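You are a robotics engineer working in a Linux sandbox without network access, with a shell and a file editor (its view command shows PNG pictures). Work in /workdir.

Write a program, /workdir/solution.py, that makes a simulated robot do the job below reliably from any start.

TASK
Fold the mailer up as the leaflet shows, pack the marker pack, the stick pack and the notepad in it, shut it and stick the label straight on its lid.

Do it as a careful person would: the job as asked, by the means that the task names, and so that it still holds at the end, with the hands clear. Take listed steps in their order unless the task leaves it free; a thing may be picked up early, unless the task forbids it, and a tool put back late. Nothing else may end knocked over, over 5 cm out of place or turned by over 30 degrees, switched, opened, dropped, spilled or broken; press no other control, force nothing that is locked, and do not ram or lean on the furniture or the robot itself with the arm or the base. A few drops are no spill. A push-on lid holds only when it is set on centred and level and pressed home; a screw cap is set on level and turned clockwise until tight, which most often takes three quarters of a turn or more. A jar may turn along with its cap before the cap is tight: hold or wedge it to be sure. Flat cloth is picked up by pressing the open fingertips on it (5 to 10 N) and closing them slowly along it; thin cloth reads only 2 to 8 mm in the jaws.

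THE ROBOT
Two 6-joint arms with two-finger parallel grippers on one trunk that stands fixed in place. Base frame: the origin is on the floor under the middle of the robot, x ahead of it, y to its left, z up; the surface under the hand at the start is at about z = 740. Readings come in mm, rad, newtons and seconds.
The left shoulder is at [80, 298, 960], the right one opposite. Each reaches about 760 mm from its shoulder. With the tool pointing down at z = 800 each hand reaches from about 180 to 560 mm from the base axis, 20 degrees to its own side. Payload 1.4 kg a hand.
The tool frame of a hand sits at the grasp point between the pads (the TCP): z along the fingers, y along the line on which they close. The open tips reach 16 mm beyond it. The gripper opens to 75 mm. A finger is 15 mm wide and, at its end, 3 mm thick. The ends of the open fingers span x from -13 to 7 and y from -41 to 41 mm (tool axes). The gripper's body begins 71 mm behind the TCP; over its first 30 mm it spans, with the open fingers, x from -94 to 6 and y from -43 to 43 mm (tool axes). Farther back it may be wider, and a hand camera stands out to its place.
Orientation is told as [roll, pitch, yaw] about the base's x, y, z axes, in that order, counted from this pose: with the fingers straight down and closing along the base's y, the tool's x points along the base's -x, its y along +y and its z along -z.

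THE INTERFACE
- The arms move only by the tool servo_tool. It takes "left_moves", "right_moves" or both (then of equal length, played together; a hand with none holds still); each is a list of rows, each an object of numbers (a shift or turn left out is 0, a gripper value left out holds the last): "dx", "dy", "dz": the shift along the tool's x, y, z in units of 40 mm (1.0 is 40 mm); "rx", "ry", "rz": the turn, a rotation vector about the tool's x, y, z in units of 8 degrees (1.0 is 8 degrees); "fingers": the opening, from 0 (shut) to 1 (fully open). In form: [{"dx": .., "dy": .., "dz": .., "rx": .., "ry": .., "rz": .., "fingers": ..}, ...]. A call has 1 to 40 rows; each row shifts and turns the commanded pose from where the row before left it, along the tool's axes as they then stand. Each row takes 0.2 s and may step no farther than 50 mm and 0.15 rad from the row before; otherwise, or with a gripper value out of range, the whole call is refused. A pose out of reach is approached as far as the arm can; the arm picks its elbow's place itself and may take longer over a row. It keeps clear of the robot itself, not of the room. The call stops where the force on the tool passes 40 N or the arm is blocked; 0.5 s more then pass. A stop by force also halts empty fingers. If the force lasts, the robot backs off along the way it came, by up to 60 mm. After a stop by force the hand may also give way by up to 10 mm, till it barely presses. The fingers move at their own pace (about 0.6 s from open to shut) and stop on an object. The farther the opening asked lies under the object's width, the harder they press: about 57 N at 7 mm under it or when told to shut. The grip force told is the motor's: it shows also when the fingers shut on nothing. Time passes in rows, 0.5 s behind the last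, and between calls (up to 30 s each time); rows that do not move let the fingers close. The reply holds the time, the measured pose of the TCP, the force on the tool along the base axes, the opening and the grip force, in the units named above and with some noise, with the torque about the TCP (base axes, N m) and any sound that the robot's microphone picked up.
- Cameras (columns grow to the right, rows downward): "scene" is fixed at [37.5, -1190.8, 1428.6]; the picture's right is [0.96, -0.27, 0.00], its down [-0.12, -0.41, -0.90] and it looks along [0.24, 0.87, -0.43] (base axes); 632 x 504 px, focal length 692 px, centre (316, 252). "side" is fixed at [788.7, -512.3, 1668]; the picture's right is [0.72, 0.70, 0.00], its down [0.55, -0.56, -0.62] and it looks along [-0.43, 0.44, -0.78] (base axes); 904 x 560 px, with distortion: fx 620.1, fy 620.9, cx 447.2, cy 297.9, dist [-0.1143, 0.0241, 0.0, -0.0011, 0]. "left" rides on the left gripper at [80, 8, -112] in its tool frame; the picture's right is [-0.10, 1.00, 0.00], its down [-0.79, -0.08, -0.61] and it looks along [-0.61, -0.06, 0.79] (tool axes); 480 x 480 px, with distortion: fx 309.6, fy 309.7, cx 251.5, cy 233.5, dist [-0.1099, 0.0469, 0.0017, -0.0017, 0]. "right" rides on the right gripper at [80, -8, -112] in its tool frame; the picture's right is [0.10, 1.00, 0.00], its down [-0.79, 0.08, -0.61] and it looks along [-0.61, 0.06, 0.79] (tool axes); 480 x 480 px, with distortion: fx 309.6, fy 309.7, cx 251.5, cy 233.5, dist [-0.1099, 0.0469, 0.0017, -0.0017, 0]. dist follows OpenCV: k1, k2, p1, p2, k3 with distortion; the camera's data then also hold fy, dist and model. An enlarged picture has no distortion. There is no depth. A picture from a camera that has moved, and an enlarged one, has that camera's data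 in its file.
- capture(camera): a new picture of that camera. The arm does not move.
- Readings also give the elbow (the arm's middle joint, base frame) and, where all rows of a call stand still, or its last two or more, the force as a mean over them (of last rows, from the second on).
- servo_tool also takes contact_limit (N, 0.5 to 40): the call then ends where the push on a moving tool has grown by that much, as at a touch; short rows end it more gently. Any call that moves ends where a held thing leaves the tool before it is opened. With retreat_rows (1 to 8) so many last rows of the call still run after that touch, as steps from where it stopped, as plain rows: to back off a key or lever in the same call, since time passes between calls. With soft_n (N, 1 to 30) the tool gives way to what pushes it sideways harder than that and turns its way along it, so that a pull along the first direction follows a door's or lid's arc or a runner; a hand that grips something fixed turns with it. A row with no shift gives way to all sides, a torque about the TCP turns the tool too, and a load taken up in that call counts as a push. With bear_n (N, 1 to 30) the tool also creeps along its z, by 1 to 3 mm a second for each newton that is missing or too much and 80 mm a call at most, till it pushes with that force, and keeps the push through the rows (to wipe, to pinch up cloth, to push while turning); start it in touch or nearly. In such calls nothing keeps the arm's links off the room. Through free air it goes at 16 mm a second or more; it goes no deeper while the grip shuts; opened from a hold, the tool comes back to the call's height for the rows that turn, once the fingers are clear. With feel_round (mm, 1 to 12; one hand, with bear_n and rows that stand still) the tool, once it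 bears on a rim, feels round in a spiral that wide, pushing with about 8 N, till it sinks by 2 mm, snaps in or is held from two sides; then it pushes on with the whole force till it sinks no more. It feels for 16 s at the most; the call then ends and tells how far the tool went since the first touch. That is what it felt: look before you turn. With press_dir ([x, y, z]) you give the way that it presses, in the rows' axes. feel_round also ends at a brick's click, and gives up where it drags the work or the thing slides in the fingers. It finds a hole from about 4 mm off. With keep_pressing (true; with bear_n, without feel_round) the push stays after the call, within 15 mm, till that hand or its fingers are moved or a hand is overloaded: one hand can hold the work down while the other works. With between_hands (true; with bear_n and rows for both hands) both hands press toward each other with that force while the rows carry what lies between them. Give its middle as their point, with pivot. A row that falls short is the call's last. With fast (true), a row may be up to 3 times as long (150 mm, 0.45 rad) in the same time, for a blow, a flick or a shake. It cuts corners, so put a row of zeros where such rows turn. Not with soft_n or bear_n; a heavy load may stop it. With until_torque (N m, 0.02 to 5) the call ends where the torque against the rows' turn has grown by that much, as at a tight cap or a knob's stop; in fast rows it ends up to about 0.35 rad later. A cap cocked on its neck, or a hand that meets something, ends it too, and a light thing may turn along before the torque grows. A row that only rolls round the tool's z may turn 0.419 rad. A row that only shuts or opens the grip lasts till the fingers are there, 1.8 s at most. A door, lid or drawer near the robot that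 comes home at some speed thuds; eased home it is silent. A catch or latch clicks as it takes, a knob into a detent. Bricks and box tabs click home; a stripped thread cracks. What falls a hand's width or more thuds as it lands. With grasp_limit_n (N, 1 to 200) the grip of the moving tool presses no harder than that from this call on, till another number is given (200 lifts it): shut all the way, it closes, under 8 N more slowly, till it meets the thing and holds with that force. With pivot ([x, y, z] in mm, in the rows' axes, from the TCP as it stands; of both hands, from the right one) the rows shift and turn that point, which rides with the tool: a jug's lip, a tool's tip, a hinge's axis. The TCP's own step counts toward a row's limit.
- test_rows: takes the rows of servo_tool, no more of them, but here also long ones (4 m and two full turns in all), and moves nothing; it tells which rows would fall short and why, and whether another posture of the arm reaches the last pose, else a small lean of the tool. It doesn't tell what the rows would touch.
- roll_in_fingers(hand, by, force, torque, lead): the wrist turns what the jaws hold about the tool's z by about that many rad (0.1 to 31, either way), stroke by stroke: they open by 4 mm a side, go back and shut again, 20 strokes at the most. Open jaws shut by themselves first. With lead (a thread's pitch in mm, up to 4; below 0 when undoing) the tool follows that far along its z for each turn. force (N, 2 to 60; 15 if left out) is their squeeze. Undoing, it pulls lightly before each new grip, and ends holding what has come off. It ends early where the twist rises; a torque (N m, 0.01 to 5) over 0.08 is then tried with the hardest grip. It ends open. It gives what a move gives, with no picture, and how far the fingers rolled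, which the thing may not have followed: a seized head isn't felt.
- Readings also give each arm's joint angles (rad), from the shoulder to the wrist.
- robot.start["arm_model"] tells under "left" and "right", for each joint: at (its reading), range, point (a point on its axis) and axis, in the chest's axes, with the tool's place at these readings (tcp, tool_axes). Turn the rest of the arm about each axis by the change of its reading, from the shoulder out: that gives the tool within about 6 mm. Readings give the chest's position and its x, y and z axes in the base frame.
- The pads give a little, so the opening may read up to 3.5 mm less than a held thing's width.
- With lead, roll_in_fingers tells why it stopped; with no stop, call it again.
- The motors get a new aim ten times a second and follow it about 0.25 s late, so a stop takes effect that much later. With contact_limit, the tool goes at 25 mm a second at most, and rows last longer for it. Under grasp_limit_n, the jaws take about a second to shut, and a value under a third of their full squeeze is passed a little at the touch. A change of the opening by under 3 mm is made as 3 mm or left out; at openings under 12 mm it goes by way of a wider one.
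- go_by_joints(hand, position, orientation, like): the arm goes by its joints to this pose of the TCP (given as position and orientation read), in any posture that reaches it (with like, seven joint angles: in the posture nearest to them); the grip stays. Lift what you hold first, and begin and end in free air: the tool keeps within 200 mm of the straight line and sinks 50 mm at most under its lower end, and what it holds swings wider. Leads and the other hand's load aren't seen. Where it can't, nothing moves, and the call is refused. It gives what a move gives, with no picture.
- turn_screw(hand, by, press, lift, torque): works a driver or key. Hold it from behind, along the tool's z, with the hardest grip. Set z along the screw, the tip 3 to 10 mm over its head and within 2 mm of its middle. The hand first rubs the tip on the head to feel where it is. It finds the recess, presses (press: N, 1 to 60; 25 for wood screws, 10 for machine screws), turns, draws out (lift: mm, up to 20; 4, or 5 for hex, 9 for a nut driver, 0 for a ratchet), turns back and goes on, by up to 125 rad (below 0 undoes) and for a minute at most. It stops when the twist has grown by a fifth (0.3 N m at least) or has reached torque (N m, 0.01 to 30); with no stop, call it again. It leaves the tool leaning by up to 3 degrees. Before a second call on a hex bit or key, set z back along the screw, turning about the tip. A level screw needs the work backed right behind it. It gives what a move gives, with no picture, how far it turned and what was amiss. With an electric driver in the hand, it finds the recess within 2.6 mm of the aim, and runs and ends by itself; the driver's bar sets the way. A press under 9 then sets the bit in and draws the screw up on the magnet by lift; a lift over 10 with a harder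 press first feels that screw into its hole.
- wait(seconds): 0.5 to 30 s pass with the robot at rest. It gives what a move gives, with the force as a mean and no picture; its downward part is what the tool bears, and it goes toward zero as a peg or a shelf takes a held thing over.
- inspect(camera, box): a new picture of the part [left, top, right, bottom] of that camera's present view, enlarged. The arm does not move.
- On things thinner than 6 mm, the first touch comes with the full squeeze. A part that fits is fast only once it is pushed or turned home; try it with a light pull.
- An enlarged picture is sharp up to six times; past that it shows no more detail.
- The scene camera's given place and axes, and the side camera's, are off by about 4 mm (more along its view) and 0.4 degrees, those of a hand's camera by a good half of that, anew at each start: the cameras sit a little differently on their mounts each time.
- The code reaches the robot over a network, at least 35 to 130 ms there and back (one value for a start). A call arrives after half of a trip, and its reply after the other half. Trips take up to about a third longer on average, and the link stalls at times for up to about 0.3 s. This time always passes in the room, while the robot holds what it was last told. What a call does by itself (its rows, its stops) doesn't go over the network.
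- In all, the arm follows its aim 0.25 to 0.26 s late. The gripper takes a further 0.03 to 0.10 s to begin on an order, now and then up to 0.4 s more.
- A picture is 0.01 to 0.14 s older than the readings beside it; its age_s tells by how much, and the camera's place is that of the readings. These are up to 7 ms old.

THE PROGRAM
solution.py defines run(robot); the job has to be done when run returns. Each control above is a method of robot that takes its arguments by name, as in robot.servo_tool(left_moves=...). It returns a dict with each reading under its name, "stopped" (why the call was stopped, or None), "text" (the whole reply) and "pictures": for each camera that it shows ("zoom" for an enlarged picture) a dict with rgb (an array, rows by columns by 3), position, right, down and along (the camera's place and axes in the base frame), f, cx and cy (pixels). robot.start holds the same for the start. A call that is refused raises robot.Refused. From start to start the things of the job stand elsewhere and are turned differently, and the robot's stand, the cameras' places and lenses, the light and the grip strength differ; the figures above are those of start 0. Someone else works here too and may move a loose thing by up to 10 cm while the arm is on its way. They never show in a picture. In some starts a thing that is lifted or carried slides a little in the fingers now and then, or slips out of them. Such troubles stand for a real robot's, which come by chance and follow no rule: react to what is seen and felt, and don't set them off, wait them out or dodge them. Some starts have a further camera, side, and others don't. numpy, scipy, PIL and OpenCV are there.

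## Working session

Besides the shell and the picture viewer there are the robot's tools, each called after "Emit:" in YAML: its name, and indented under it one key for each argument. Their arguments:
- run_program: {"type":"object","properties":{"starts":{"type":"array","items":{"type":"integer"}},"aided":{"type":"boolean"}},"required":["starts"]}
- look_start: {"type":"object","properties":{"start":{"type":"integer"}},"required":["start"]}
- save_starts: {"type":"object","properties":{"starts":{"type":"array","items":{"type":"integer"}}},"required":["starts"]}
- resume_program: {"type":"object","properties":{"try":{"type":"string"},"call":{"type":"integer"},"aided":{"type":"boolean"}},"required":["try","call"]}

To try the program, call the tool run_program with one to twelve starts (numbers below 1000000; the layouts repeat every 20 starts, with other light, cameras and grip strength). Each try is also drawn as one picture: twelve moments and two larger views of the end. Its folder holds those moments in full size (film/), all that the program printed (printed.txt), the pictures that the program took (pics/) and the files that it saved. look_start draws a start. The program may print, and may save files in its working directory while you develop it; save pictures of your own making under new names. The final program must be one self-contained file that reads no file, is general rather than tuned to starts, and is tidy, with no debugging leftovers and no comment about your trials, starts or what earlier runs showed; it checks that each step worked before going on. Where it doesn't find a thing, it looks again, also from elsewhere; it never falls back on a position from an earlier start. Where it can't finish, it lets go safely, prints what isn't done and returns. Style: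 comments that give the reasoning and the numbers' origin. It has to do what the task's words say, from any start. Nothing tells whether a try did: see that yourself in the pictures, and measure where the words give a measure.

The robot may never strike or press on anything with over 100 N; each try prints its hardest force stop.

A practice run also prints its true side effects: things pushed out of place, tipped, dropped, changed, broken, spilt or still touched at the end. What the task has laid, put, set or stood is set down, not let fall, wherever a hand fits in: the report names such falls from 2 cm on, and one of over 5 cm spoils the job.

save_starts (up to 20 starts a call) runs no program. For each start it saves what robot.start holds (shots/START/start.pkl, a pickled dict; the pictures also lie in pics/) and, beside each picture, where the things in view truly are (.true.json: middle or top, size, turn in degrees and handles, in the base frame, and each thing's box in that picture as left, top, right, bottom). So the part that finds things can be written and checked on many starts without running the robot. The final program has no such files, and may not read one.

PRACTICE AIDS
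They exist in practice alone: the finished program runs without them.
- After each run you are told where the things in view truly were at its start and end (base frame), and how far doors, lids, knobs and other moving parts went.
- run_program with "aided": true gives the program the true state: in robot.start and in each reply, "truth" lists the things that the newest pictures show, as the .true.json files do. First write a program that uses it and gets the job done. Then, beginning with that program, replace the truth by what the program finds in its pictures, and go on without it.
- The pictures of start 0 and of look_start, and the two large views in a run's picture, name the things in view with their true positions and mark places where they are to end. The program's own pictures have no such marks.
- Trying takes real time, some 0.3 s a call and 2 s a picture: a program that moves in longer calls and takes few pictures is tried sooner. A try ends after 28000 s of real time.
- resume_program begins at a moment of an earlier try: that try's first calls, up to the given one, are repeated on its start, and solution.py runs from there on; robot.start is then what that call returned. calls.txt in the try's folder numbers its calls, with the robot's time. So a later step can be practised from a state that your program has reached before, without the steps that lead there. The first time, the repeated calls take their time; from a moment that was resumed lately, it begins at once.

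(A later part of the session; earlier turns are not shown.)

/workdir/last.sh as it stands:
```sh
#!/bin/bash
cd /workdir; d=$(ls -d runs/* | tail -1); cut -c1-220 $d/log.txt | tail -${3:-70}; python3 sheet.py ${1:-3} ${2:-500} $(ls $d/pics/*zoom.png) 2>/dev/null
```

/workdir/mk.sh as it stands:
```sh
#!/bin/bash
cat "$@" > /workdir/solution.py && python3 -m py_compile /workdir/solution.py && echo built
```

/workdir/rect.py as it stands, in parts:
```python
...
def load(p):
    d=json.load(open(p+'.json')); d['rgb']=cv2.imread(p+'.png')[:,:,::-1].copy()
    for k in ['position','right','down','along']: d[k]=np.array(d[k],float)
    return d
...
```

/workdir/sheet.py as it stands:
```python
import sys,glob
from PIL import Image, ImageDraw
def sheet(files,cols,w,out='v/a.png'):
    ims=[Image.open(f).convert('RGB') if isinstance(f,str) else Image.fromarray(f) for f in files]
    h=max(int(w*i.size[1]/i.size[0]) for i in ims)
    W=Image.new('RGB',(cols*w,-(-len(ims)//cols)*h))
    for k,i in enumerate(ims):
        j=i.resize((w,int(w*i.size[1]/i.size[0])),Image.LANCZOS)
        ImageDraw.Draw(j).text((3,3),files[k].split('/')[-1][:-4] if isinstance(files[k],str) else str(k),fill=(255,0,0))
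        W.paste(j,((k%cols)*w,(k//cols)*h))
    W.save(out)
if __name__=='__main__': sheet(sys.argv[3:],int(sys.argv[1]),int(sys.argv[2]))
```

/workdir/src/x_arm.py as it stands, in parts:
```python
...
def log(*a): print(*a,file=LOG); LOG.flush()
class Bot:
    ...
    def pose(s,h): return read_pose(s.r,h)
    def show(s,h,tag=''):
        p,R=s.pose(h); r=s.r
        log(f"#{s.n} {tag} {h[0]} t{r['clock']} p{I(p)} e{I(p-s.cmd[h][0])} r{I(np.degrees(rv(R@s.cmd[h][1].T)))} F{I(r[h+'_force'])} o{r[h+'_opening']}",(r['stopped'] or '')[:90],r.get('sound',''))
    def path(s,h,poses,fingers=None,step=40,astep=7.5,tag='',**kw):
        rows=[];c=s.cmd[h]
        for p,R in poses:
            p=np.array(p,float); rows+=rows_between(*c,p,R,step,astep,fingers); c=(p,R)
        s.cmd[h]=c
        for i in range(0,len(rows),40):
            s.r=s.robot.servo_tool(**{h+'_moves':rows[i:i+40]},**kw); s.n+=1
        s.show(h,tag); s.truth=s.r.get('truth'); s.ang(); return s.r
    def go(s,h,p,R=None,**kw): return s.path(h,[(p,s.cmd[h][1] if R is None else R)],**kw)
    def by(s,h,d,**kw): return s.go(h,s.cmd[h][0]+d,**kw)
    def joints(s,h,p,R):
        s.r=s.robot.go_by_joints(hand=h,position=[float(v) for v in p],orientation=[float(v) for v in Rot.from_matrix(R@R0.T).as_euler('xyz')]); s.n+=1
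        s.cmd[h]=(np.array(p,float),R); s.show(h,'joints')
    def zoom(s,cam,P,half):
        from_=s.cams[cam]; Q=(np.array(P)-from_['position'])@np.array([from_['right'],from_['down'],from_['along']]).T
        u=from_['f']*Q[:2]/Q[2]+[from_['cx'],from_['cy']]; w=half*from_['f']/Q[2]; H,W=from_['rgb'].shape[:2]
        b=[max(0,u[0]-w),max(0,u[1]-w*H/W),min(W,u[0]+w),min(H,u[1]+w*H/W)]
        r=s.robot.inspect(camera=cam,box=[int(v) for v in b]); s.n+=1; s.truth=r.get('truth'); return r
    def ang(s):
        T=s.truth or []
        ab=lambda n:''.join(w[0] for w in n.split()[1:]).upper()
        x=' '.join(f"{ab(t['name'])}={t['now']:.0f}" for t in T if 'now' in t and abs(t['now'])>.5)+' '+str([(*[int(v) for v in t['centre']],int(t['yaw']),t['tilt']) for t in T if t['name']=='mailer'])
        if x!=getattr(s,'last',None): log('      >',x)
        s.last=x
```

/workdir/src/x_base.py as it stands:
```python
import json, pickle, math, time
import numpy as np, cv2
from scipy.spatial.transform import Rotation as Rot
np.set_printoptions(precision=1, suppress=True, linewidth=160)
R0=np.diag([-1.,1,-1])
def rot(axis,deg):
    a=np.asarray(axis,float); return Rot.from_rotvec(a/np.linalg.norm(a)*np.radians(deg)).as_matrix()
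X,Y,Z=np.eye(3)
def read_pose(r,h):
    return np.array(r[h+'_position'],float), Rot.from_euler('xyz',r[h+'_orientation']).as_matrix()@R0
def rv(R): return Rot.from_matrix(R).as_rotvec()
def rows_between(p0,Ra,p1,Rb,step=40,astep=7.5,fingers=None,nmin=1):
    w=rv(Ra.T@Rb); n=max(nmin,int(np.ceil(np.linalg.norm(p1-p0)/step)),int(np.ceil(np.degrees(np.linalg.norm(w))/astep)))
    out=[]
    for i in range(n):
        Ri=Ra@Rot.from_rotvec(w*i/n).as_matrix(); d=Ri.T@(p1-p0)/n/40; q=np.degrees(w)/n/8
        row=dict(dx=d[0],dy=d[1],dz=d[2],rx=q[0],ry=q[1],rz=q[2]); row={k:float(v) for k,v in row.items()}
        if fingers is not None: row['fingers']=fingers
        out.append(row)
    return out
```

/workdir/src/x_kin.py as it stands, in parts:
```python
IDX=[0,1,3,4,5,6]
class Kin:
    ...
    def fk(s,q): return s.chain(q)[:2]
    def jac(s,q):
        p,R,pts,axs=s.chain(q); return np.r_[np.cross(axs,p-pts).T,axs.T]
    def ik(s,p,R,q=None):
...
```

Emit:
run_program:
  starts: [19]
  aided: true

```text
start 19: the program ran to its end; ended at 34 s after 33 calls; force stops 0; side effects: wj mailer is still touched; picture: runs/009_start19/film.png
truly, at the start (base frame, mm): mailer middle [441.0, 41.0, 741.0], turned -94.0 degrees; marker pack middle [404.0, 420.0, 750.0], turned 45.0 degrees; mailer inside top [445.0, 41.0, 743.0], turned -94.0 degrees; stick pack middle [544.0, 448.0, 750.0], turned 0.0 degrees; notepad middle [583.0, 337.0, 749.0], turned 23.0 degrees; label middle [503.0, -336.0, 815.0], turned -74.0 degrees; mailer right front ear middle [337.0, -81.0, 741.0], turned to -0.0 degrees (shut 90.0, open 0.0); mailer front wall middle [345.0, 48.0, 741.0], turned to 0.0 degrees (shut 90.0, open 0.0); mailer right outer wall middle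 [432.0, -95.0, 741.0], turned to 0.0 degrees (shut 90.0, open 0.0); mailer right wall top middle [429.0, -131.0, 741.0], turned to 0.0 degrees (shut 90.0, open 0.0); mailer right inner wall middle [427.0, -166.0, 741.0], turned to 0.0 degrees (shut 90.0, open 0.0); mailer left front ear middle [355.0, 176.0, 741.0], turned to -0.0 degrees (shut 90.0, open 0.0); mailer right back ear middle [527.0, -94.0, 741.0], turned to 0.0 degrees (shut 90.0, open 0.0); mailer back wall middle [538.0, 34.0, 741.0], turned to -0.0 degrees (shut 90.0, open 0.0); mailer left outer wall middle [451.0, 177.0, 741.0], turned to 0.0 degrees (shut 90.0, open 0.0); mailer left wall top middle [453.0, 212.0, 741.0], turned to 0.0 degrees (shut 90.0, open 0.0)
truly, at the end (base frame, mm): mailer middle [442.0, 41.0, 741.0], turned -94.0 degrees; marker pack middle [404.0, 420.0, 750.0], turned 45.0 degrees; mailer inside top [446.0, 41.0, 743.0], turned -94.0 degrees; stick pack middle [544.0, 448.0, 750.0], turned 0.0 degrees; notepad middle [583.0, 337.0, 749.0], turned 23.0 degrees; label middle [503.0, -336.0, 815.0], turned -74.0 degrees; mailer left inner wall middle [456.0, 247.0, 747.0], turned to 4.2 degrees (shut 90.0, open 0.0); mailer front wall middle [346.0, 48.0, 742.0], turned to 0.0 degrees (shut 90.0, open 0.0); mailer right outer wall middle [432.0, -95.0, 742.0], turned to 0.0 degrees (shut 90.0, open 0.0); mailer back wall middle [538.0, 34.0, 742.0], turned to 0.0 degrees (shut 90.0, open 0.0); mailer left wall top middle [454.0, 212.0, 742.0], turned to 3.8 degrees (shut 90.0, open 0.0); mailer right front ear middle [337.0, -81.0, 742.0], turned to 0.0 degrees (shut 90.0, open 0.0); mailer right wall top middle [429.0, -130.0, 742.0], turned to -0.0 degrees (shut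 90.0, open 0.0); mailer right back ear middle [527.0, -94.0, 742.0], turned to 0.0 degrees (shut 90.0, open 0.0); mailer left outer wall middle [451.0, 177.0, 742.0], turned to 0.1 degrees (shut 90.0, open 0.0); mailer right inner wall middle [427.0, -166.0, 742.0], turned to -0.0 degrees (shut 90.0, open 0.0)
truly, parts that move: mailer right front ear turns from 90 (shut) to 0 (open) degrees: -0 at the start, -0 to -0 on the way, 0 at the end; mailer front wall turns from 90 (shut) to 0 (open) degrees: 0 at the start, 0 to 0 on the way, 0 at the end; mailer right outer wall turns from 90 (shut) to 0 (open) degrees: 0 at the start, 0 to 0 on the way, 0 at the end; mailer right wall top turns from 90 (shut) to 0 (open) degrees: 0 at the start, 0 to 0 on the way, -0 at the end; mailer right inner wall turns from 90 (shut) to 0 (open) degrees: 0 at the start, 0 to 0 on the way, -0 at the end; mailer left front ear turns from 90 (shut) to 0 (open) degrees: -0 at the start, -0 to -0 on the way, 0 at the end; mailer right back ear turns from 90 (shut) to 0 (open) degrees: 0 at the start, 0 to 0 on the way, 0 at the end; mailer back wall turns from 90 (shut) to 0 (open) degrees: -0 at the start, -0 to -0 on the way, 0 at the end
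```

```bash
/workdir/last.sh 3 500
```

```text
#1  l t2.2 p(377,303,929) e(-3,3,-1) r(0,0,-1) F(-3,1,-1) o75.0  
      >  [(441, 41, 741, -94, 0)]
#2  r t5.1 p(436,9,841) e(-3,-2,1) r(-1,0,-2) F(-5,-3,0) o0.0  
#3  r t6.3 p(431,6,759) e(-8,-5,7) r(-1,2,0) F(-2,-2,17) o0.0  
--- th 8
#4  l t7.7 p(454,264,842) e(-3,3,1) r(1,0,1) F(-5,0,-1) o75.0  
#5  l t9.2 p(453,262,760) e(-3,2,8) r(0,1,1) F(0,0,12) o74.9  
z0 -1.2631618735994152
#6  l t9.9 p(454,262,761) e(-3,1,1) r(0,1,1) F(1,0,2) o74.9  
#7  l t11.7 p(452,237,759) e(-2,21,0) r(5,0,-2) F(2,8,-1) o75.0  
#8  l t12.4 p(452,236,768) e(-1,21,-4) r(5,0,-2) F(0,8,-2) o75.0  
      > LIW=1 LWT=2 LOW=2 [(441, 41, 741, -94, 0)]
#9  l t13.2 p(452,235,776) e(-1,21,-4) r(5,0,-1) F(0,7,-1) o75.0  
      > LIW=4 LWT=5 LOW=3 [(441, 41, 741, -94, 0)]
#10  l t14.0 p(452,233,786) e(-1,21,-4) r(5,0,-1) F(1,6,-1) o75.0  
      > LIW=7 LWT=8 LOW=4 [(441, 41, 741, -94, 0)]
#11  l t14.7 p(452,228,801) e(-1,20,-4) r(5,0,-1) F(0,5,0) o75.0  
      > LIW=12 LWT=12 LOW=7 [(441, 41, 741, -94, 0)]
#13  l t15.7 p(459,287,808) e(1,2,-3) r(1,0,1) F(-2,-1,-2) o75.0  
      >  [(441, 41, 741, -94, 0)]
--- th 20
#14  l t16.7 p(460,270,844) e(4,4,-4) r(2,-1,1) F(0,0,-1) o75.0  
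#15  l t18.2 p(453,266,766) e(-4,1,7) r(0,1,1) F(-2,0,9) o74.9  
z0 -1.79426786470367
#16  l t19.0 p(455,266,767) e(-1,1,1) r(0,1,1) F(-4,-1,2) o75.0  
#17  l t20.9 p(454,240,763) e(1,29,-2) r(7,-1,-2) F(5,11,7) o75.0  
#18  l t21.7 p(454,239,770) e(1,29,-8) r(8,-1,-2) F(3,12,-2) o75.0  
      > LOW=2 [(441, 41, 741, -94, 0)]
#19  l t22.4 p(454,238,777) e(1,29,-9) r(8,-1,-2) F(1,10,-1) o75.0  
      > LIW=3 LWT=3 LOW=2 [(441, 41, 741, -94, 0)]
#20  l t23.2 p(453,236,788) e(1,29,-8) r(8,-1,-2) F(1,8,-1) o75.0  
      > LIW=10 LWT=10 [(441, 41, 741, -94, 0)]
#21  l t23.9 p(454,228,805) e(1,25,-6) r(7,-1,-1) F(1,7,1) o75.0  
      > LIW=19 LWT=18 [(441, 41, 741, -94, 0)]
#23  l t25.1 p(460,291,819) e(2,0,1) r(1,-1,1) F(-5,-1,1) o75.0  
      > LIW=4 LWT=4 [(441, 41, 741, -94, 0)]
--- th 35
#24  l t26.3 p(458,278,854) e(1,4,-1) r(2,-1,1) F(-4,-1,1) o75.0  
#25  l t27.9 p(454,274,773) e(-3,0,7) r(0,1,0) F(-2,1,6) o74.9  
z0 -1.8145571557718085
#26  l t28.6 p(454,274,774) e(-3,0,1) r(0,1,1) F(1,0,1) o74.9  
#27  l t30.4 p(455,251,771) e(0,17,-1) r(4,0,-1) F(0,2,0) o75.0  
      > LIW=4 LWT=4 [(442, 41, 741, -94, 0)]
#28  l t31.1 p(456,243,777) e(1,10,-7) r(3,0,-1) F(3,3,-2) o75.0  
      > LIW=6 LWT=6 LOW=1 [(442, 41, 741, -94, 0)]
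#29  l t31.9 p(455,241,786) e(1,8,-7) r(2,-1,-1) F(0,3,-2) o75.0  
      > LIW=8 LWT=8 LOW=4 [(442, 41, 741, -94, 0)]
#30  l t32.6 p(455,238,795) e(1,8,-8) r(2,-1,-1) F(1,2,-2) o75.0  
      > LIW=9 LWT=9 LOW=7 [(442, 41, 741, -94, 0)]
#31  l t33.4 p(455,232,810) e(1,6,-7) r(2,-1,-1) F(0,2,-2) o75.0  
      > LIW=12 LWT=12 LOW=11 [(442, 41, 741, -94, 0)]
#33  l t34.4 p(464,299,825) e(5,0,0) r(0,-1,1) F(-5,-1,1) o75.0  
      > LIW=4 LWT=4 [(442, 41, 741, -94, 0)]
```

```bash
cd /workdir
cat > exp.py <<'E'
def run(robot):
    b=Bot(robot); b.cams=robot.start['pictures']
    Rm=rot(Z,-94); O=np.array([441,41,740.]); M=lambda x,y,z:O+Rm@[x,y,z]
    mx,my=Rm[:,0],Rm[:,1]
    def snap(): b.zoom('scene',M(0,-40,50),190); b.ang()
    b.go('left',[300,300,930],R0)
    Rr=rot(my,30)@rot(Z,-4)@R0
    b.go('right',M(35,20,100),Rr,fingers=0); b.go('right',M(35,20,10),Rr)
    Rl=rot(mx,12)@rot(my,-20)@rot(Z,-94)@R0
    tip=np.array([5,37.5,16.])   # outer finger
    if (Rl@tip)@my>0: tip=tip*[1,-1,1]
    x=-25
    b.go('left',M(x,-143,80)-Rl@tip,Rl)
    b.go('left',M(x,-143,-9)-Rl@tip,Rl,step=20)
    p,R=b.pose('left'); z0=(p+R@tip)[2]-740; log('z0',z0)
    b.go('left',M(x,-143,z0)-Rl@tip,Rl)
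    b.go('left',M(x,-100,z0-.5)-Rl@tip,Rl,step=8); snap()
    for a in (12,25,40):
        c,s=np.cos(np.radians(a)),np.sin(np.radians(a))
        b.go('left',M(x,-64-64*c+26*c,z0+64*s+2)-Rl@tip,Rl)
    snap()
    b.go('left',M(x,-140,z0+38)-Rl@tip,Rl)
    for a in (60,75,90,105,120,135):
        log('-- to',a)
        c,s=np.cos(np.radians(a)),np.sin(np.radians(a))
        h=45*s
        b.path('left',[(M(x,-135,25)-Rl@tip,Rl),(M(x,-105,min(h,38))-Rl@tip,Rl),(M(x,-64-45*c-(8 if a<80 else 0),h)-Rl@tip,Rl)],step=15)
        if a in(90,120): snap()
        b.path('left',[(M(x,-90,40)-Rl@tip,Rl),(M(x,-135,30)-Rl@tip,Rl)],step=15)
    for t in (3,10,30): b.truth=robot.wait(seconds=t)['truth']; b.last=0; b.ang()
    snap()
E
./mk.sh src/x_base.py src/x_kin.py src/x_arm.py exp.py
```

```text
built
```

Emit:
run_program:
  starts: [19]
  aided: true

```text
start 19: the program ran to its end; ended at 84 s after 31 calls; force stops 0; side effects: wj mailer is still touched; picture: runs/010_start19/film.png
truly, at the start (base frame, mm): mailer middle [441.0, 41.0, 741.0], turned -94.0 degrees; marker pack middle [404.0, 420.0, 750.0], turned 45.0 degrees; mailer inside top [445.0, 41.0, 743.0], turned -94.0 degrees; stick pack middle [544.0, 448.0, 750.0], turned 0.0 degrees; notepad middle [583.0, 337.0, 749.0], turned 23.0 degrees; label middle [503.0, -336.0, 815.0], turned -74.0 degrees; mailer right front ear middle [337.0, -81.0, 741.0], turned to -0.0 degrees (shut 90.0, open 0.0); mailer front wall middle [345.0, 48.0, 741.0], turned to 0.0 degrees (shut 90.0, open 0.0); mailer right outer wall middle [432.0, -95.0, 741.0], turned to 0.0 degrees (shut 90.0, open 0.0); mailer right wall top middle [429.0, -131.0, 741.0], turned to 0.0 degrees (shut 90.0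, open 0.0); mailer right inner wall middle [427.0, -166.0, 741.0], turned to 0.0 degrees (shut 90.0, open 0.0); mailer left front ear middle [355.0, 176.0, 741.0], turned to -0.0 degrees (shut 90.0, open 0.0); mailer right back ear middle [527.0, -94.0, 741.0], turned to 0.0 degrees (shut 90.0, open 0.0); mailer back wall middle [538.0, 34.0, 741.0], turned to -0.0 degrees (shut 90.0, open 0.0); mailer left outer wall middle [451.0, 177.0, 741.0], turned to 0.0 degrees (shut 90.0, open 0.0); mailer left wall top middle [453.0, 212.0, 741.0], turned to 0.0 degrees (shut 90.0, open 0.0)
truly, at the end (base frame, mm): mailer middle [446.0, 47.0, 741.0], turned -94.0 degrees; marker pack middle [404.0, 420.0, 750.0], turned 45.0 degrees; mailer inside top [450.0, 47.0, 743.0], turned -94.0 degrees; stick pack middle [544.0, 448.0, 750.0], turned 0.0 degrees; notepad middle [583.0, 337.0, 749.0], turned 23.0 degrees; label middle [503.0, -336.0, 815.0], turned -74.0 degrees; mailer front wall middle [350.0, 54.0, 742.0], turned to 0.0 degrees (shut 90.0, open 0.0); mailer back wall middle [542.0, 41.0, 741.0], turned to 0.0 degrees (shut 90.0, open 0.0); mailer right outer wall middle [436.0, -88.0, 742.0], turned to 0.0 degrees (shut 90.0, open 0.0); mailer left front ear middle [359.0, 182.0, 742.0], turned to 0.0 degrees (shut 90.0, open 0.0); mailer right back ear middle [532.0, -87.0, 742.0], turned to 0.0 degrees (shut 90.0, open 0.0); mailer right wall top middle [434.0, -124.0, 742.0], turned to -0.0 degrees (shut 90.0, open 0.0); mailer right front ear middle [342.0, -74.0, 742.0], turned to 0.0 degrees (shut 90.0, open 0.0); mailer left outer wall middle [455.0, 183.0, 742.0], turned to 0.0 degrees (shut 90.0, open 0.0); mailer right inner wall middle [431.0,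 -159.0, 742.0], turned to -0.0 degrees (shut 90.0, open 0.0); mailer lid middle [637.0, 34.0, 741.0], turned to -0.0 degrees (shut 90.0, open 0.0)
truly, parts that move: mailer right front ear turns from 90 (shut) to 0 (open) degrees: -0 at the start, -0 to -0 on the way, 0 at the end; mailer front wall turns from 90 (shut) to 0 (open) degrees: 0 at the start, 0 to 0 on the way, 0 at the end; mailer right outer wall turns from 90 (shut) to 0 (open) degrees: 0 at the start, 0 to 0 on the way, 0 at the end; mailer right wall top turns from 90 (shut) to 0 (open) degrees: 0 at the start, 0 to 0 on the way, -0 at the end; mailer right inner wall turns from 90 (shut) to 0 (open) degrees: 0 at the start, 0 to 0 on the way, -0 at the end; mailer left front ear turns from 90 (shut) to 0 (open) degrees: -0 at the start, -0 to -0 on the way, 0 at the end; mailer right back ear turns from 90 (shut) to 0 (open) degrees: 0 at the start, 0 to 0 on the way, 0 at the end; mailer back wall turns from 90 (shut) to 0 (open) degrees: -0 at the start, -0 to -0 on the way, 0 at the end
```

```bash
/workdir/last.sh 3 450
```

```text
#1  l t2.0 p(297,302,932) e(-3,2,2) r(0,1,-1) F(0,1,0) o75.0  
      >  [(441, 41, 741, -94, 0)]
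#2  r t3.7 p(459,2,839) e(0,-3,-1) r(-2,0,-1) F(-5,-2,0) o0.0  
#3  r t4.9 p(453,4,760) e(-6,0,10) r(1,2,0) F(-2,-6,14) o0.0  
      >  [(442, 43, 742, -94, 0)]
#4  l t8.3 p(331,77,845) e(-2,3,1) r(1,0,1) F(-3,2,0) o75.0  
      >  [(443, 46, 741, -94, 0)]
#5  l t9.9 p(326,81,761) e(-7,7,5) r(2,2,1) F(-3,5,34) o74.9  
z0 -2.2279162043919314
#6  l t10.6 p(328,80,765) e(-5,5,3) r(1,2,1) F(0,4,20) o74.9  
#7  l t12.4 p(339,83,760) e(-37,12,-2) r(2,9,2) F(-16,3,25) o73.6  
      >  [(445, 46, 741, -94, 0)]
#9  l t13.2 p(370,72,775) e(-5,0,-3) r(0,1,1) F(0,0,-2) o75.0  
      >  [(445, 47, 741, -94, 0)]
#10  l t13.9 p(380,69,790) e(2,-2,-1) r(-1,0,1) F(0,-1,-2) o75.0  
#11  l t14.7 p(386,70,804) e(3,-1,-1) r(-1,0,1) F(0,-1,-2) o75.0  
#13  l t15.7 p(333,76,797) e(-3,1,-3) r(1,1,-1) F(2,-2,-3) o75.0  
-- to 60
#14  l t17.2 p(384,71,804) e(3,0,1) r(0,-1,1) F(-4,2,1) o75.0  
#15  l t18.8 p(339,76,792) e(-3,2,-2) r(1,1,-1) F(3,-1,-1) o75.0  
-- to 75
#16  l t20.6 p(396,70,809) e(3,-1,2) r(0,-1,1) F(-4,2,1) o75.0  
#17  l t22.1 p(339,75,792) e(-2,2,-2) r(1,1,-1) F(4,-2,-2) o75.0  
-- to 90
#18  l t24.1 p(415,69,811) e(3,0,2) r(0,-1,1) F(-4,2,1) o75.0  
#20  l t25.9 p(339,75,792) e(-2,1,-2) r(1,1,-1) F(2,-1,-2) o75.0  
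-- to 105
#21  l t28.0 p(428,68,811) e(4,-1,3) r(0,-1,1) F(-4,1,1) o75.0  
#22  l t30.0 p(340,76,791) e(-1,2,-3) r(1,1,-1) F(3,-1,-1) o75.0  
-- to 120
#23  l t32.3 p(438,67,805) e(4,0,2) r(0,-1,1) F(-4,2,1) o75.0  
#25  l t34.5 p(340,74,791) e(-1,0,-3) r(1,1,-1) F(3,-1,-1) o75.0  
-- to 135
#26  l t36.9 p(449,67,798) e(5,1,2) r(0,-1,1) F(-4,2,1) o75.0  
#27  l t39.0 p(340,76,792) e(-1,2,-2) r(1,1,-1) F(3,-1,-1) o75.0  
      >  [(445, 47, 741, -94, 0)]
      >  [(446, 47, 741, -94, 0)]
      >  [(446, 47, 741, -94, 0)]
```

View /workdir/v/a.png

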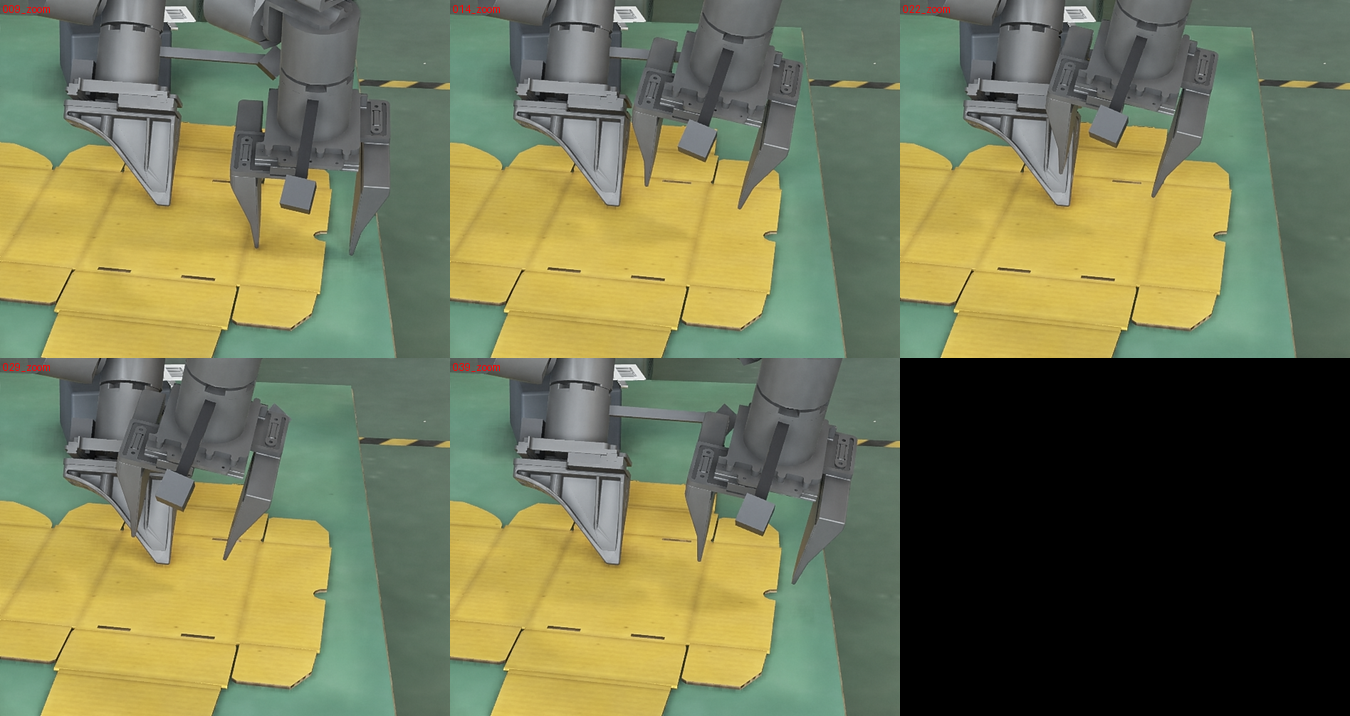

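```bash
cd /workdir; python3 - <<'E'
s=open('/workdir/src/x_arm.py').read()
s=s.replace("        p,R=s.pose(h); r=s.r\n","        p,R=s.pose(h); r=s.r; s.keep.append((h,s.cmd[h],{k:v for k,v in r.items() if k not in('pictures','truth','text')})); pickle.dump(({k:v for k,v in s.robot.start.items() if k!='pictures'},s.keep),open('keep.pkl','wb'))\n")
open('/workdir/src/x_arm.py','w').write(s)
E
cat > exp.py <<'E'
def run(robot):
    b=Bot(robot); b.cams=robot.start['pictures']
    rng=np.random.default_rng(0)
    b.go('right',[300,-300,930],R0)
    for P,R in (((300,330),R0),((320,330),rot(X,-25)@rot(Z,-60)@R0),((450,290),rot(Y,-20)@R0)):
        b.go('left',[*P,840],R,fingers=0)
        for z in (780,765,760,757,754,751,748,745):
            b.go('left',[*P,z],R,step=10)
        for d in ((15,0,0),(-15,0,0),(0,15,0),(0,-15,0),(0,0,0)):
            b.go('left',np.array([*P,745])+d,R,step=10); b.by('left',[0,0,0],step=10)
        for z in (748,751,754,757,760,765,780,840):
            b.go('left',[*P,z],R,step=10)
    b.go('left',[300,330,775],R0)
    for bn in (1,3):
        b.r=robot.servo_tool(left_moves=[{}]*15,bear_n=bn); b.show('left','bear'); log(b.r['text'].split('\n')[-1])
        b.by('left',[0,0,0]); b.by('left',[0,0,20]); b.joints('left',np.array([300,330,775.]),R0)
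E
./mk.sh src/x_base.py src/x_kin.py src/x_arm.py exp.py
```

```text
built
```

Emit:
run_program:
  starts: [19]

```text
start 19: the program ran to its end; ended at 93 s after 91 calls; force stops 0; side effects: none; picture: runs/011_start19/film.png
truly, at the start (base frame, mm): mailer middle [441.0, 41.0, 741.0], turned -94.0 degrees; marker pack middle [404.0, 420.0, 750.0], turned 45.0 degrees; mailer inside top [445.0, 41.0, 743.0], turned -94.0 degrees; stick pack middle [544.0, 448.0, 750.0], turned 0.0 degrees; notepad middle [583.0, 337.0, 749.0], turned 23.0 degrees; label middle [503.0, -336.0, 815.0], turned -74.0 degrees; mailer right front ear middle [337.0, -81.0, 741.0], turned to -0.0 degrees (shut 90.0, open 0.0); mailer front wall middle [345.0, 48.0, 741.0], turned to 0.0 degrees (shut 90.0, open 0.0); mailer right outer wall middle [432.0, -95.0, 741.0], turned to 0.0 degrees (shut 90.0, open 0.0); mailer right wall top middle [429.0, -131.0, 741.0], turned to 0.0 degrees (shut 90.0, open 0.0); mailer right inner wall middle [427.0, -166.0, 741.0], turned to 0.0 degrees (shut 90.0, open 0.0); mailer left front ear middle [355.0, 176.0, 741.0], turned to -0.0 degrees (shut 90.0, open 0.0); mailer right back ear middle [527.0, -94.0, 741.0], turned to 0.0 degrees (shut 90.0, open 0.0); mailer back wall middle [538.0, 34.0, 741.0], turned to -0.0 degrees (shut 90.0, open 0.0); mailer left outer wall middle [451.0, 177.0, 741.0], turned to 0.0 degrees (shut 90.0, open 0.0); mailer left wall top middle [453.0, 212.0, 741.0], turned to 0.0 degrees (shut 90.0, open 0.0)
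truly, at the end (base frame, mm): mailer middle [441.0, 41.0, 741.0], turned -94.0 degrees; marker pack middle [404.0, 420.0, 750.0], turned 45.0 degrees; mailer inside top [445.0, 41.0, 743.0], turned -94.0 degrees; stick pack middle [544.0, 448.0, 750.0], turned 0.0 degrees; notepad middle [583.0, 337.0, 749.0], turned 23.0 degrees; label middle [503.0, -336.0, 815.0], turned -74.0 degrees; mailer left front ear middle [355.0, 176.0, 741.0], turned to -0.0 degrees (shut 90.0, open 0.0); mailer left inner wall middle [456.0, 248.0, 741.0], turned to 0.0 degrees (shut 90.0, open 0.0); mailer left wall top middle [453.0, 212.0, 741.0], turned to 0.0 degrees (shut 90.0, open 0.0); mailer left outer wall middle [451.0, 177.0, 741.0], turned to 0.0 degrees (shut 90.0, open 0.0); mailer right inner wall middle [427.0, -166.0, 741.0], turned to 0.0 degrees (shut 90.0, open 0.0); mailer right wall top middle [429.0, -131.0, 741.0], turned to 0.0 degrees (shut 90.0, open 0.0); mailer front wall middle [345.0, 48.0, 741.0], turned to 0.0 degrees (shut 90.0, open 0.0); label feeder middle [542.0, -325.0, 777.0], turned -74.0 degrees; mailer right front ear middle [337.0, -81.0, 741.0], turned to -0.0 degrees (shut 90.0, open 0.0); mailer left back ear middle [545.0, 163.0, 741.0], turned to 0.0 degrees (shut 90.0, open 0.0)
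truly, parts that move: mailer right front ear turns from 90 (shut) to 0 (open) degrees: -0 at the start, -0 to -0 on the way, -0 at the end; mailer front wall turns from 90 (shut) to 0 (open) degrees: 0 at the start, 0 to 0 on the way, 0 at the end; mailer right outer wall turns from 90 (shut) to 0 (open) degrees: 0 at the start, 0 to 0 on the way, 0 at the end; mailer right wall top turns from 90 (shut) to 0 (open) degrees: 0 at the start, 0 to 0 on the way, 0 at the end; mailer right inner wall turns from 90 (shut) to 0 (open) degrees: 0 at the start, 0 to 0 on the way, 0 at the end; mailer left front ear turns from 90 (shut) to 0 (open) degrees: -0 at the start, -0 to -0 on the way, -0 at the end; mailer right back ear turns from 90 (shut) to 0 (open) degrees: 0 at the start, 0 to 0 on the way, 0 at the end; mailer back wall turns from 90 (shut) to 0 (open) degrees: -0 at the start, -0 to -0 on the way, -0 at the end
```

```bash
cd /workdir; ./last.sh 3 450 12; cat > k1.py <<'E'
import sys,glob
exec(open('src/x_base.py').read());exec(open('src/x_kin.py').read())
st,keep=pickle.load(open(sorted(glob.glob('runs/*'))[-1]+'/keep.pkl','rb'))
K=Kin(st,'left'); D=[];T=[]
np.set_printoptions(precision=2)
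for h,c,r in keep[:-8]:
    if h!='left': continue
    q=np.array(r['left_joint angles'])[IDX]; qc,e=K.ik(*c,q); qr,_=K.ik(*read_pose(r,h),q)
    J=K.jac(q); tau=J.T@np.r_[np.array(r['left_force'])/1000,r['left_moment']]
    D.append(qc-qr);T.append(-tau)
    if len(D)<28: print(np.round(c[0]),np.round(np.array(r['left_position']),1),np.degrees(qc-qr),-tau,r['left_force'][2],round(np.degrees(np.abs(qr-q).max()),2))
D=np.array(D);T=np.array(T)
for j in range(6):
    k=np.polyfit(D[:,j],T[:,j],1); print(j,k,np.std(T[:,j]-np.polyval(k,D[:,j])))
E
python3 k1.py
```

```text
#82  l t79.6 p(453,290,838) e(3,0,-2) r(0,-1,0) F(0,0,-1) o0.0  
#83  l t81.1 p(298,329,778) e(-2,-1,3) r(0,0,1) F(-1,0,2) o0.0  
#83 bear l t84.7 p(299,330,772) e(-1,0,-3) r(0,0,1) F(-1,0,2) o0.0  
chest axes: [[1.0, 0.0, 0.0], [0.0, 1.0, 0.0], [0.0, 0.0, 1.0]]
#84  l t85.4 p(299,330,772) e(-1,0,-3) r(0,0,1) F(0,0,2) o0.0  
#85  l t86.2 p(303,330,789) e(3,0,-6) r(0,-1,1) F(0,-1,-2) o0.0  
#86 joints l t86.9 p(298,329,777) e(-2,-1,2) r(0,0,1) F(0,0,2) o0.0  
#86 bear l t90.5 p(299,330,765) e(-1,0,-10) r(0,0,1) F(-1,-1,2) o0.0  
chest axes: [[1.0, 0.0, 0.0], [0.0, 1.0, 0.0], [0.0, 0.0, 1.0]]
#87  l t91.2 p(300,330,765) e(0,0,-10) r(0,0,1) F(0,-1,2) o0.0  
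#88  l t92.0 p(302,330,780) e(2,0,-15) r(0,-1,1) F(0,0,-3) o0.0  
#89 joints l t92.8 p(299,330,776) e(-1,0,1) r(0,0,1) F(0,0,3) o0.0  
[300. 330. 840.] [297.3 332.3 842.8] [ 0.44 -0.07  0.63 -1.57  0.16  1.53] [-0.08  0.29  0.37  0.01 -0.01  0.06] 1.3 0.07
[300. 330. 780.] [298.6 330.3 781.9] [ 0.13  0.13  0.31 -0.96  0.11  0.3 ] [ 0.18  0.34  0.24 -0.05 -0.16  0.07] 1.5 0.1
[300. 330. 765.] [298.6 329.7 766.7] [-0.    0.21  0.14 -0.77  0.13  0.29] [-0.09  0.43  0.28 -0.06  0.03  0.06] 1.9 0.11
[300. 330. 760.] [299.  329.9 761.7] [ 0.08  0.24  0.13 -0.68  0.2   0.31] [ 0.09  0.09 -0.1  -0.19 -0.09  0.06] 1.0 0.07
[300. 330. 757.] [299.8 330.  758.7] [ 0.09  0.21  0.21 -0.62  0.21  0.32] [-0.13  0.25  0.01 -0.16 -0.    0.08] 1.5 0.07
[300. 330. 754.] [299.4 330.2 756.2] [ 0.14  0.37  0.13 -0.7   0.21  0.37] [ 0.01  0.35  0.05 -0.19 -0.07  0.06] 2.0 0.12
[300. 330. 751.] [299.4 330.2 754.7] [ 0.14  0.67  0.17 -1.04  0.21  0.37] [ 0.22  2.08  0.62 -0.68 -0.16  0.1 ] 10.2 0.12
[300. 330. 748.] [299.5 330.1 753.9] [ 0.06  0.84  0.61 -1.98  0.11  0.29] [ 0.02  5.03  2.28 -0.97 -0.06 -0.01] 22.4 0.06
[300. 330. 745.] [296.7 330.1 753. ] [ 0.15  1.14  0.68 -3.04  0.15  0.32] [ 0.15  6.96  3.8  -0.86 -0.19  0.06] 29.4 0.07
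[315. 330. 745.] [300.9 329.5 753.7] [ 0.02  0.9   0.39 -4.9  -0.21  0.29] [ 0.42  5.76  2.58 -1.27 -0.38  0.1 ] 25.0 0.1
[315. 330. 745.] [300.9 329.5 753.7] [-0.01  0.9   0.38 -4.89 -0.26  0.26] [ 0.22  5.3   1.89 -1.58 -0.27  0.08] 24.3 0.08
[285. 330. 745.] [293.1 330.4 751.2] [-0.11  1.03  1.03 -0.9  -0.05 -0.28] [-0.4   7.47  5.52  0.05  0.13 -0.05] 29.9 0.11
[285. 330. 745.] [293.3 330.3 751.3] [-0.13  1.06  1.02 -0.87 -0.04 -0.3 ] [-0.1   7.62  6.08  0.43 -0.11  0.06] 29.2 0.09
[300. 345. 745.] [296.8 333.6 752.8] [-0.07  1.18  0.46 -3.04  3.17 -1.66] [-0.79  6.62  3.8  -0.72  0.74 -0.19] 27.5 0.1
[300. 345. 745.] [296.6 333.6 752.8] [-0.07  1.13  0.53 -3.16  3.16 -1.66] [-0.65  6.49  3.8  -0.65  0.65 -0.2 ] 26.8 0.08
[300. 315. 745.] [297.  327.1 753.4] [ 0.29  1.31  0.48 -2.6  -3.4   1.56] [ 0.81  6.57  4.17 -0.37 -0.86  0.21] 26.5 0.12
[300. 315. 745.] [297.  327.1 753.4] [ 0.29  1.31  0.48 -2.6  -3.4   1.56] [ 1.16  6.82  4.38 -0.36 -1.1   0.28] 27.4 0.12
[300. 330. 745.] [296.6 330.8 753. ] [ 0.03  1.26  0.49 -2.8  -0.5  -0.55] [-0.21  6.49  3.5  -0.81  0.   -0.05] 27.5 0.06
[300. 330. 745.] [296.6 330.8 753. ] [ 0.03  1.26  0.49 -2.8  -0.5  -0.55] [-0.14  6.65  3.57 -0.87 -0.01 -0.06] 28.3 0.06
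[300. 330. 748.] [297.1 330.6 753.5] [ 0.    0.91  0.25 -1.92 -0.47 -0.63] [-0.09  5.72  3.98 -0.04 -0.06 -0.02] 22.1 0.08
[300. 330. 751.] [299.5 331.  754.5] [ 0.06  0.59  0.22 -1.   -0.42 -0.57] [-0.19  3.59  2.9   0.3   0.05 -0.03] 12.8 0.04
[300. 330. 754.] [299.9 330.8 755.4] [ 0.    0.21  0.13 -0.42 -0.41 -0.51] [-0.11  1.4   1.58  0.46  0.05 -0.05] 3.9 0.15
[300. 330. 757.] [300.2 330.6 756.4] [-0.04 -0.14  0.02  0.16 -0.4  -0.55] [-0.26  0.02  1.13  0.96  0.17 -0.07] -3.1 0.14
[300. 330. 760.] [300.6 330.4 758.9] [-0.08 -0.2  -0.03  0.38 -0.39 -0.59] [-0.   -0.38 -0.06  0.22 -0.   -0.04] -2.2 0.1
[300. 330. 765.] [300.6 330.3 763.7] [-0.09 -0.15 -0.16  0.57 -0.38 -0.61] [-0.16 -0.43 -0.08  0.2   0.09 -0.05] -2.3 0.09
[300. 330. 780.] [300.9 331.1 778. ] [ 0.08 -0.23 -0.23  0.84 -0.37 -0.55] [ 0.   -0.34  0.01  0.25  0.01 -0.02] -2.1 0.09
[300. 330. 840.] [301.4 330.8 838.1] [ 0.02 -0.15 -0.25  0.84 -0.36 -0.61] [ 0.09 -0.36 -0.34  0.03 -0.06 -0.06] -1.6 0.08
0 [167.4   -0.03] 0.41687647848203463
1 [312.4    0.34] 1.1572888060808388
2 [273.7    0.55] 0.974493616614117
3 [16.39  0.12] 0.33196513116629245
4 [14.41 -0.02] 0.16257689118477592
5 [6.22 0.01] 0.06096434843558637ls: cannot access 'runs/011_start19/pics/*zoom.png': No such file or directory
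```

```bash
cd /workdir
cat >> src/x_arm.py <<'E'
KP=np.array([300,330,300,15,13,7.])
def loaded(b,h,P,R,tip,F):
    K=b.kin[h]; p=P-R@tip; q,e=K.ik(p,R,np.array(b.r[h+'_joint angles'])[IDX])
    if e>1: log('IK!',e)
    J=K.jac(q); F=np.array(F,float); tau=J.T@np.r_[F,np.cross(R@tip,F)]/1000
    return K.fk(q+tau/KP)
def tip_to(b,h,Ps,R,tip,Fs=None,**kw):
    if not hasattr(b,'kin'): b.kin={k:Kin(b.robot.start,k) for k in('left','right')}
    Ps=np.atleast_2d(Ps); Fs=np.zeros_like(Ps) if Fs is None else np.atleast_2d(Fs)
    Rs=R if isinstance(R,list) else [R]*len(Ps)
    b.path(h,[loaded(b,h,P,Q,tip,F) for P,Q,F in zip(Ps,Rs,Fs)],**kw)
    p,Q=b.pose(h); return p+Q@tip
def touch(b,h,P,R,tip,lim=5):
    P=np.array(P,float)
    for i in range(12):
        t=tip_to(b,h,P,R,tip,step=15)
        if b.r[h+'_force'][2]>lim: return t[2]+b.r[h+'_force'][2]*.08
        P[2]-=2
E
cat > exp.py <<'E'
def run(robot):
    b=Bot(robot); b.cams=robot.start['pictures']
    Rm=rot(Z,-94); O=np.array([441,41,740.]); M=lambda x,y,z:O+Rm@[x,y,z]
    mx,my=Rm[:,0],Rm[:,1]
    def snap(): b.zoom('scene',M(0,-40,50),190); b.ang()
    b.go('left',[300,300,930],R0)
    Rr=rot(my,30)@rot(Z,-4)@R0; ht=np.array([0,0,16.])
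    tip_to(b,'right',M(35,20,60),Rr,ht,fingers=0); z=touch(b,'right',M(35,20,4),Rr,ht)
    tip_to(b,'right',M(35,20,z-741),Rr,ht,[0,0,-20])
    Rl=rot(mx,12)@rot(my,-20)@rot(Z,-94)@R0
    tip=np.array([5,37.5,16.])   # outer finger
    if (Rl@tip)@my>0: tip=tip*[1,-1,1]
    x=-25
    tip_to(b,'left',M(x,-138,60),Rl,tip)
    z0=touch(b,'left',M(x,-138,1),Rl,tip)-740; log('z0',z0)
    t=tip_to(b,'left',[M(x,-138,z0),M(x,-129,z0)],Rl,tip,[-Z,7*my-Z],step=4); log(Rm.T@(t-O)); snap()
    for a in (12,25,40):
        c,s=np.cos(np.radians(a)),np.sin(np.radians(a))
        t=tip_to(b,'left',M(x,-64.5-64*c,z0+64*s+1),Rl,tip,6*(my*c-Z*s*.5),step=5); log(Rm.T@(t-O))
    snap()
    tip_to(b,'left',M(x,-135,z0+38),Rl,tip)
    for a in (60,75,90,105,120,135):
        log('-- to',a)
        c,s=np.cos(np.radians(a)),np.sin(np.radians(a))
        h=45*s
        tip_to(b,'left',[M(x,-135,20),M(x,-105,min(h,38)),M(x,-64-45*c-(8 if a<80 else 0),h)],Rl,tip,step=15)
        if a in(90,120): snap()
        tip_to(b,'left',[M(x,-90,40),M(x,-135,30)],Rl,tip,step=15)
    for t in (3,10,30): b.truth=robot.wait(seconds=t)['truth']; b.last=0; b.ang()
    snap()
E
./mk.sh src/x_base.py src/x_kin.py src/x_arm.py exp.py
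```

```text
built
```

Emit:
run_program:
  starts: [19]
  aided: true

```text
start 19: the program ran to its end; ended at 87 s after 31 calls; force stops 0; side effects: wj mailer is still touched; picture: runs/012_start19/film.png
truly, at the start (base frame, mm): mailer middle [441.0, 41.0, 741.0], turned -94.0 degrees; marker pack middle [404.0, 420.0, 750.0], turned 45.0 degrees; mailer inside top [445.0, 41.0, 743.0], turned -94.0 degrees; stick pack middle [544.0, 448.0, 750.0], turned 0.0 degrees; notepad middle [583.0, 337.0, 749.0], turned 23.0 degrees; label middle [503.0, -336.0, 815.0], turned -74.0 degrees; mailer right front ear middle [337.0, -81.0, 741.0], turned to -0.0 degrees (shut 90.0, open 0.0); mailer front wall middle [345.0, 48.0, 741.0], turned to 0.0 degrees (shut 90.0, open 0.0); mailer right outer wall middle [432.0, -95.0, 741.0], turned to 0.0 degrees (shut 90.0, open 0.0); mailer right wall top middle [429.0, -131.0, 741.0], turned to 0.0 degrees (shut 90.0, open 0.0); mailer right inner wall middle [427.0, -166.0, 741.0], turned to 0.0 degrees (shut 90.0, open 0.0); mailer left front ear middle [355.0, 176.0, 741.0], turned to -0.0 degrees (shut 90.0, open 0.0); mailer right back ear middle [527.0, -94.0, 741.0], turned to 0.0 degrees (shut 90.0, open 0.0); mailer back wall middle [538.0, 34.0, 741.0], turned to -0.0 degrees (shut 90.0, open 0.0); mailer left outer wall middle [451.0, 177.0, 741.0], turned to 0.0 degrees (shut 90.0, open 0.0); mailer left wall top middle [453.0, 212.0, 741.0], turned to 0.0 degrees (shut 90.0, open 0.0)
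truly, at the end (base frame, mm): mailer middle [441.0, 41.0, 741.0], turned -94.0 degrees; marker pack middle [404.0, 420.0, 750.0], turned 45.0 degrees; mailer inside top [445.0, 41.0, 743.0], turned -94.0 degrees; stick pack middle [544.0, 448.0, 750.0], turned 0.0 degrees; notepad middle [583.0, 337.0, 749.0], turned 23.0 degrees; label middle [503.0, -336.0, 815.0], turned -74.0 degrees; mailer front wall middle [345.0, 48.0, 741.0], turned to 0.0 degrees (shut 90.0, open 0.0); mailer back wall middle [538.0, 34.0, 741.0], turned to 0.0 degrees (shut 90.0, open 0.0); mailer right outer wall middle [432.0, -94.0, 741.0], turned to 0.0 degrees (shut 90.0, open 0.0); mailer left front ear middle [356.0, 176.0, 742.0], turned to -0.0 degrees (shut 90.0, open 0.0); mailer right back ear middle [527.0, -94.0, 741.0], turned to 0.0 degrees (shut 90.0, open 0.0); mailer right wall top middle [429.0, -130.0, 741.0], turned to -0.0 degrees (shut 90.0, open 0.0); mailer right front ear middle [337.0, -80.0, 741.0], turned to 0.0 degrees (shut 90.0, open 0.0); mailer left outer wall middle [451.0, 177.0, 741.0], turned to 0.0 degrees (shut 90.0, open 0.0); mailer right inner wall middle [427.0, -165.0, 741.0], turned to -0.0 degrees (shut 90.0, open 0.0); mailer lid middle [632.0, 28.0, 741.0], turned to -0.0 degrees (shut 90.0, open 0.0)
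truly, parts that move: mailer right front ear turns from 90 (shut) to 0 (open) degrees: -0 at the start, -0 to -0 on the way, 0 at the end; mailer front wall turns from 90 (shut) to 0 (open) degrees: 0 at the start, 0 to 0 on the way, 0 at the end; mailer right outer wall turns from 90 (shut) to 0 (open) degrees: 0 at the start, 0 to 0 on the way, 0 at the end; mailer right wall top turns from 90 (shut) to 0 (open) degrees: 0 at the start, 0 to 0 on the way, -0 at the end; mailer right inner wall turns from 90 (shut) to 0 (open) degrees: 0 at the start, 0 to 0 on the way, -0 at the end; mailer left front ear turns from 90 (shut) to 0 (open) degrees: -0 at the start, -0 to -0 on the way, -0 at the end; mailer right back ear turns from 90 (shut) to 0 (open) degrees: 0 at the start, 0 to 0 on the way, 0 at the end; mailer back wall turns from 90 (shut) to 0 (open) degrees: -0 at the start, -0 to -0 on the way, 0 at the end
```

```bash
/workdir/last.sh 3 450
```

```text
#1  l t2.0 p(297,302,932) e(-3,2,2) r(0,1,-1) F(0,1,0) o75.0  
      >  [(441, 41, 741, -94, 0)]
#2  r t3.9 p(456,-7,813) e(-2,-4,-1) r(-2,0,-1) F(-5,-2,1) o0.0  
#3  r t5.3 p(455,-4,762) e(-3,-1,4) r(0,1,0) F(-1,-2,5) o0.0  
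#4  r t6.2 p(454,-6,757) e(2,27,27) r(9,2,-1) F(-1,-1,19) o0.0  
#5  l t9.6 p(335,80,823) e(-3,6,-1) r(1,1,2) F(-2,3,1) o75.0  
#6  l t10.9 p(336,79,766) e(-3,5,1) r(1,1,1) F(-2,2,9) o75.0  
z0 3.370528236302107
#7  l t13.9 p(375,67,780) e(-2,1,0) r(0,1,1) F(-1,0,1) o75.0  
[-20.4 -97.5  11.7]
#9  l t15.2 p(375,68,790) e(1,1,-2) r(0,0,1) F(0,-1,-4) o75.0  
[-21.2 -97.7  22.1]
#10  l t16.4 p(378,68,802) e(1,0,-2) r(0,0,1) F(-1,0,-3) o75.0  
[-22.  -95.5  34.4]
#11  l t17.5 p(382,70,814) e(1,1,-2) r(0,-1,1) F(0,0,-2) o75.0  
[-23.8 -91.3  46.9]
#13  l t18.5 p(345,72,805) e(4,-1,0) r(0,-1,0) F(3,-1,-1) o75.0  
-- to 60
#14  l t20.3 p(384,72,805) e(2,1,2) r(0,-1,1) F(-4,2,0) o75.0  
#15  l t21.9 p(339,76,792) e(-2,2,-2) r(1,1,0) F(3,-2,-1) o75.0  
-- to 75
#16  l t23.6 p(395,70,810) e(3,0,2) r(0,-1,1) F(-2,2,1) o75.0  
#17  l t25.2 p(338,76,793) e(-3,2,-2) r(0,1,-1) F(3,-2,-1) o75.0  
-- to 90
#18  l t27.1 p(415,69,812) e(3,0,3) r(0,-1,1) F(-3,2,0) o75.0  
#20  l t28.9 p(339,75,793) e(-2,1,-2) r(0,1,-1) F(3,0,-2) o75.0  
-- to 105
#21  l t31.1 p(427,68,812) e(4,0,4) r(0,-1,1) F(-4,2,0) o75.0  
#22  l t33.0 p(339,76,793) e(-2,2,-1) r(0,1,-1) F(3,-1,-1) o75.0  
-- to 120
#23  l t35.4 p(437,67,806) e(2,-1,3) r(0,-1,1) F(-3,2,1) o75.0  
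#25  l t37.6 p(339,74,792) e(-2,0,-2) r(0,1,-1) F(3,-2,-2) o75.0  
-- to 135
#26  l t40.0 p(447,67,799) e(3,1,3) r(0,-1,1) F(-3,1,1) o75.0  
#27  l t42.1 p(338,76,794) e(-3,2,0) r(0,1,-1) F(3,-3,-2) o75.0  
      >  [(441, 41, 741, -94, 0)]
      >  [(441, 41, 741, -94, 0)]
      >  [(441, 41, 741, -94, 0)]
```

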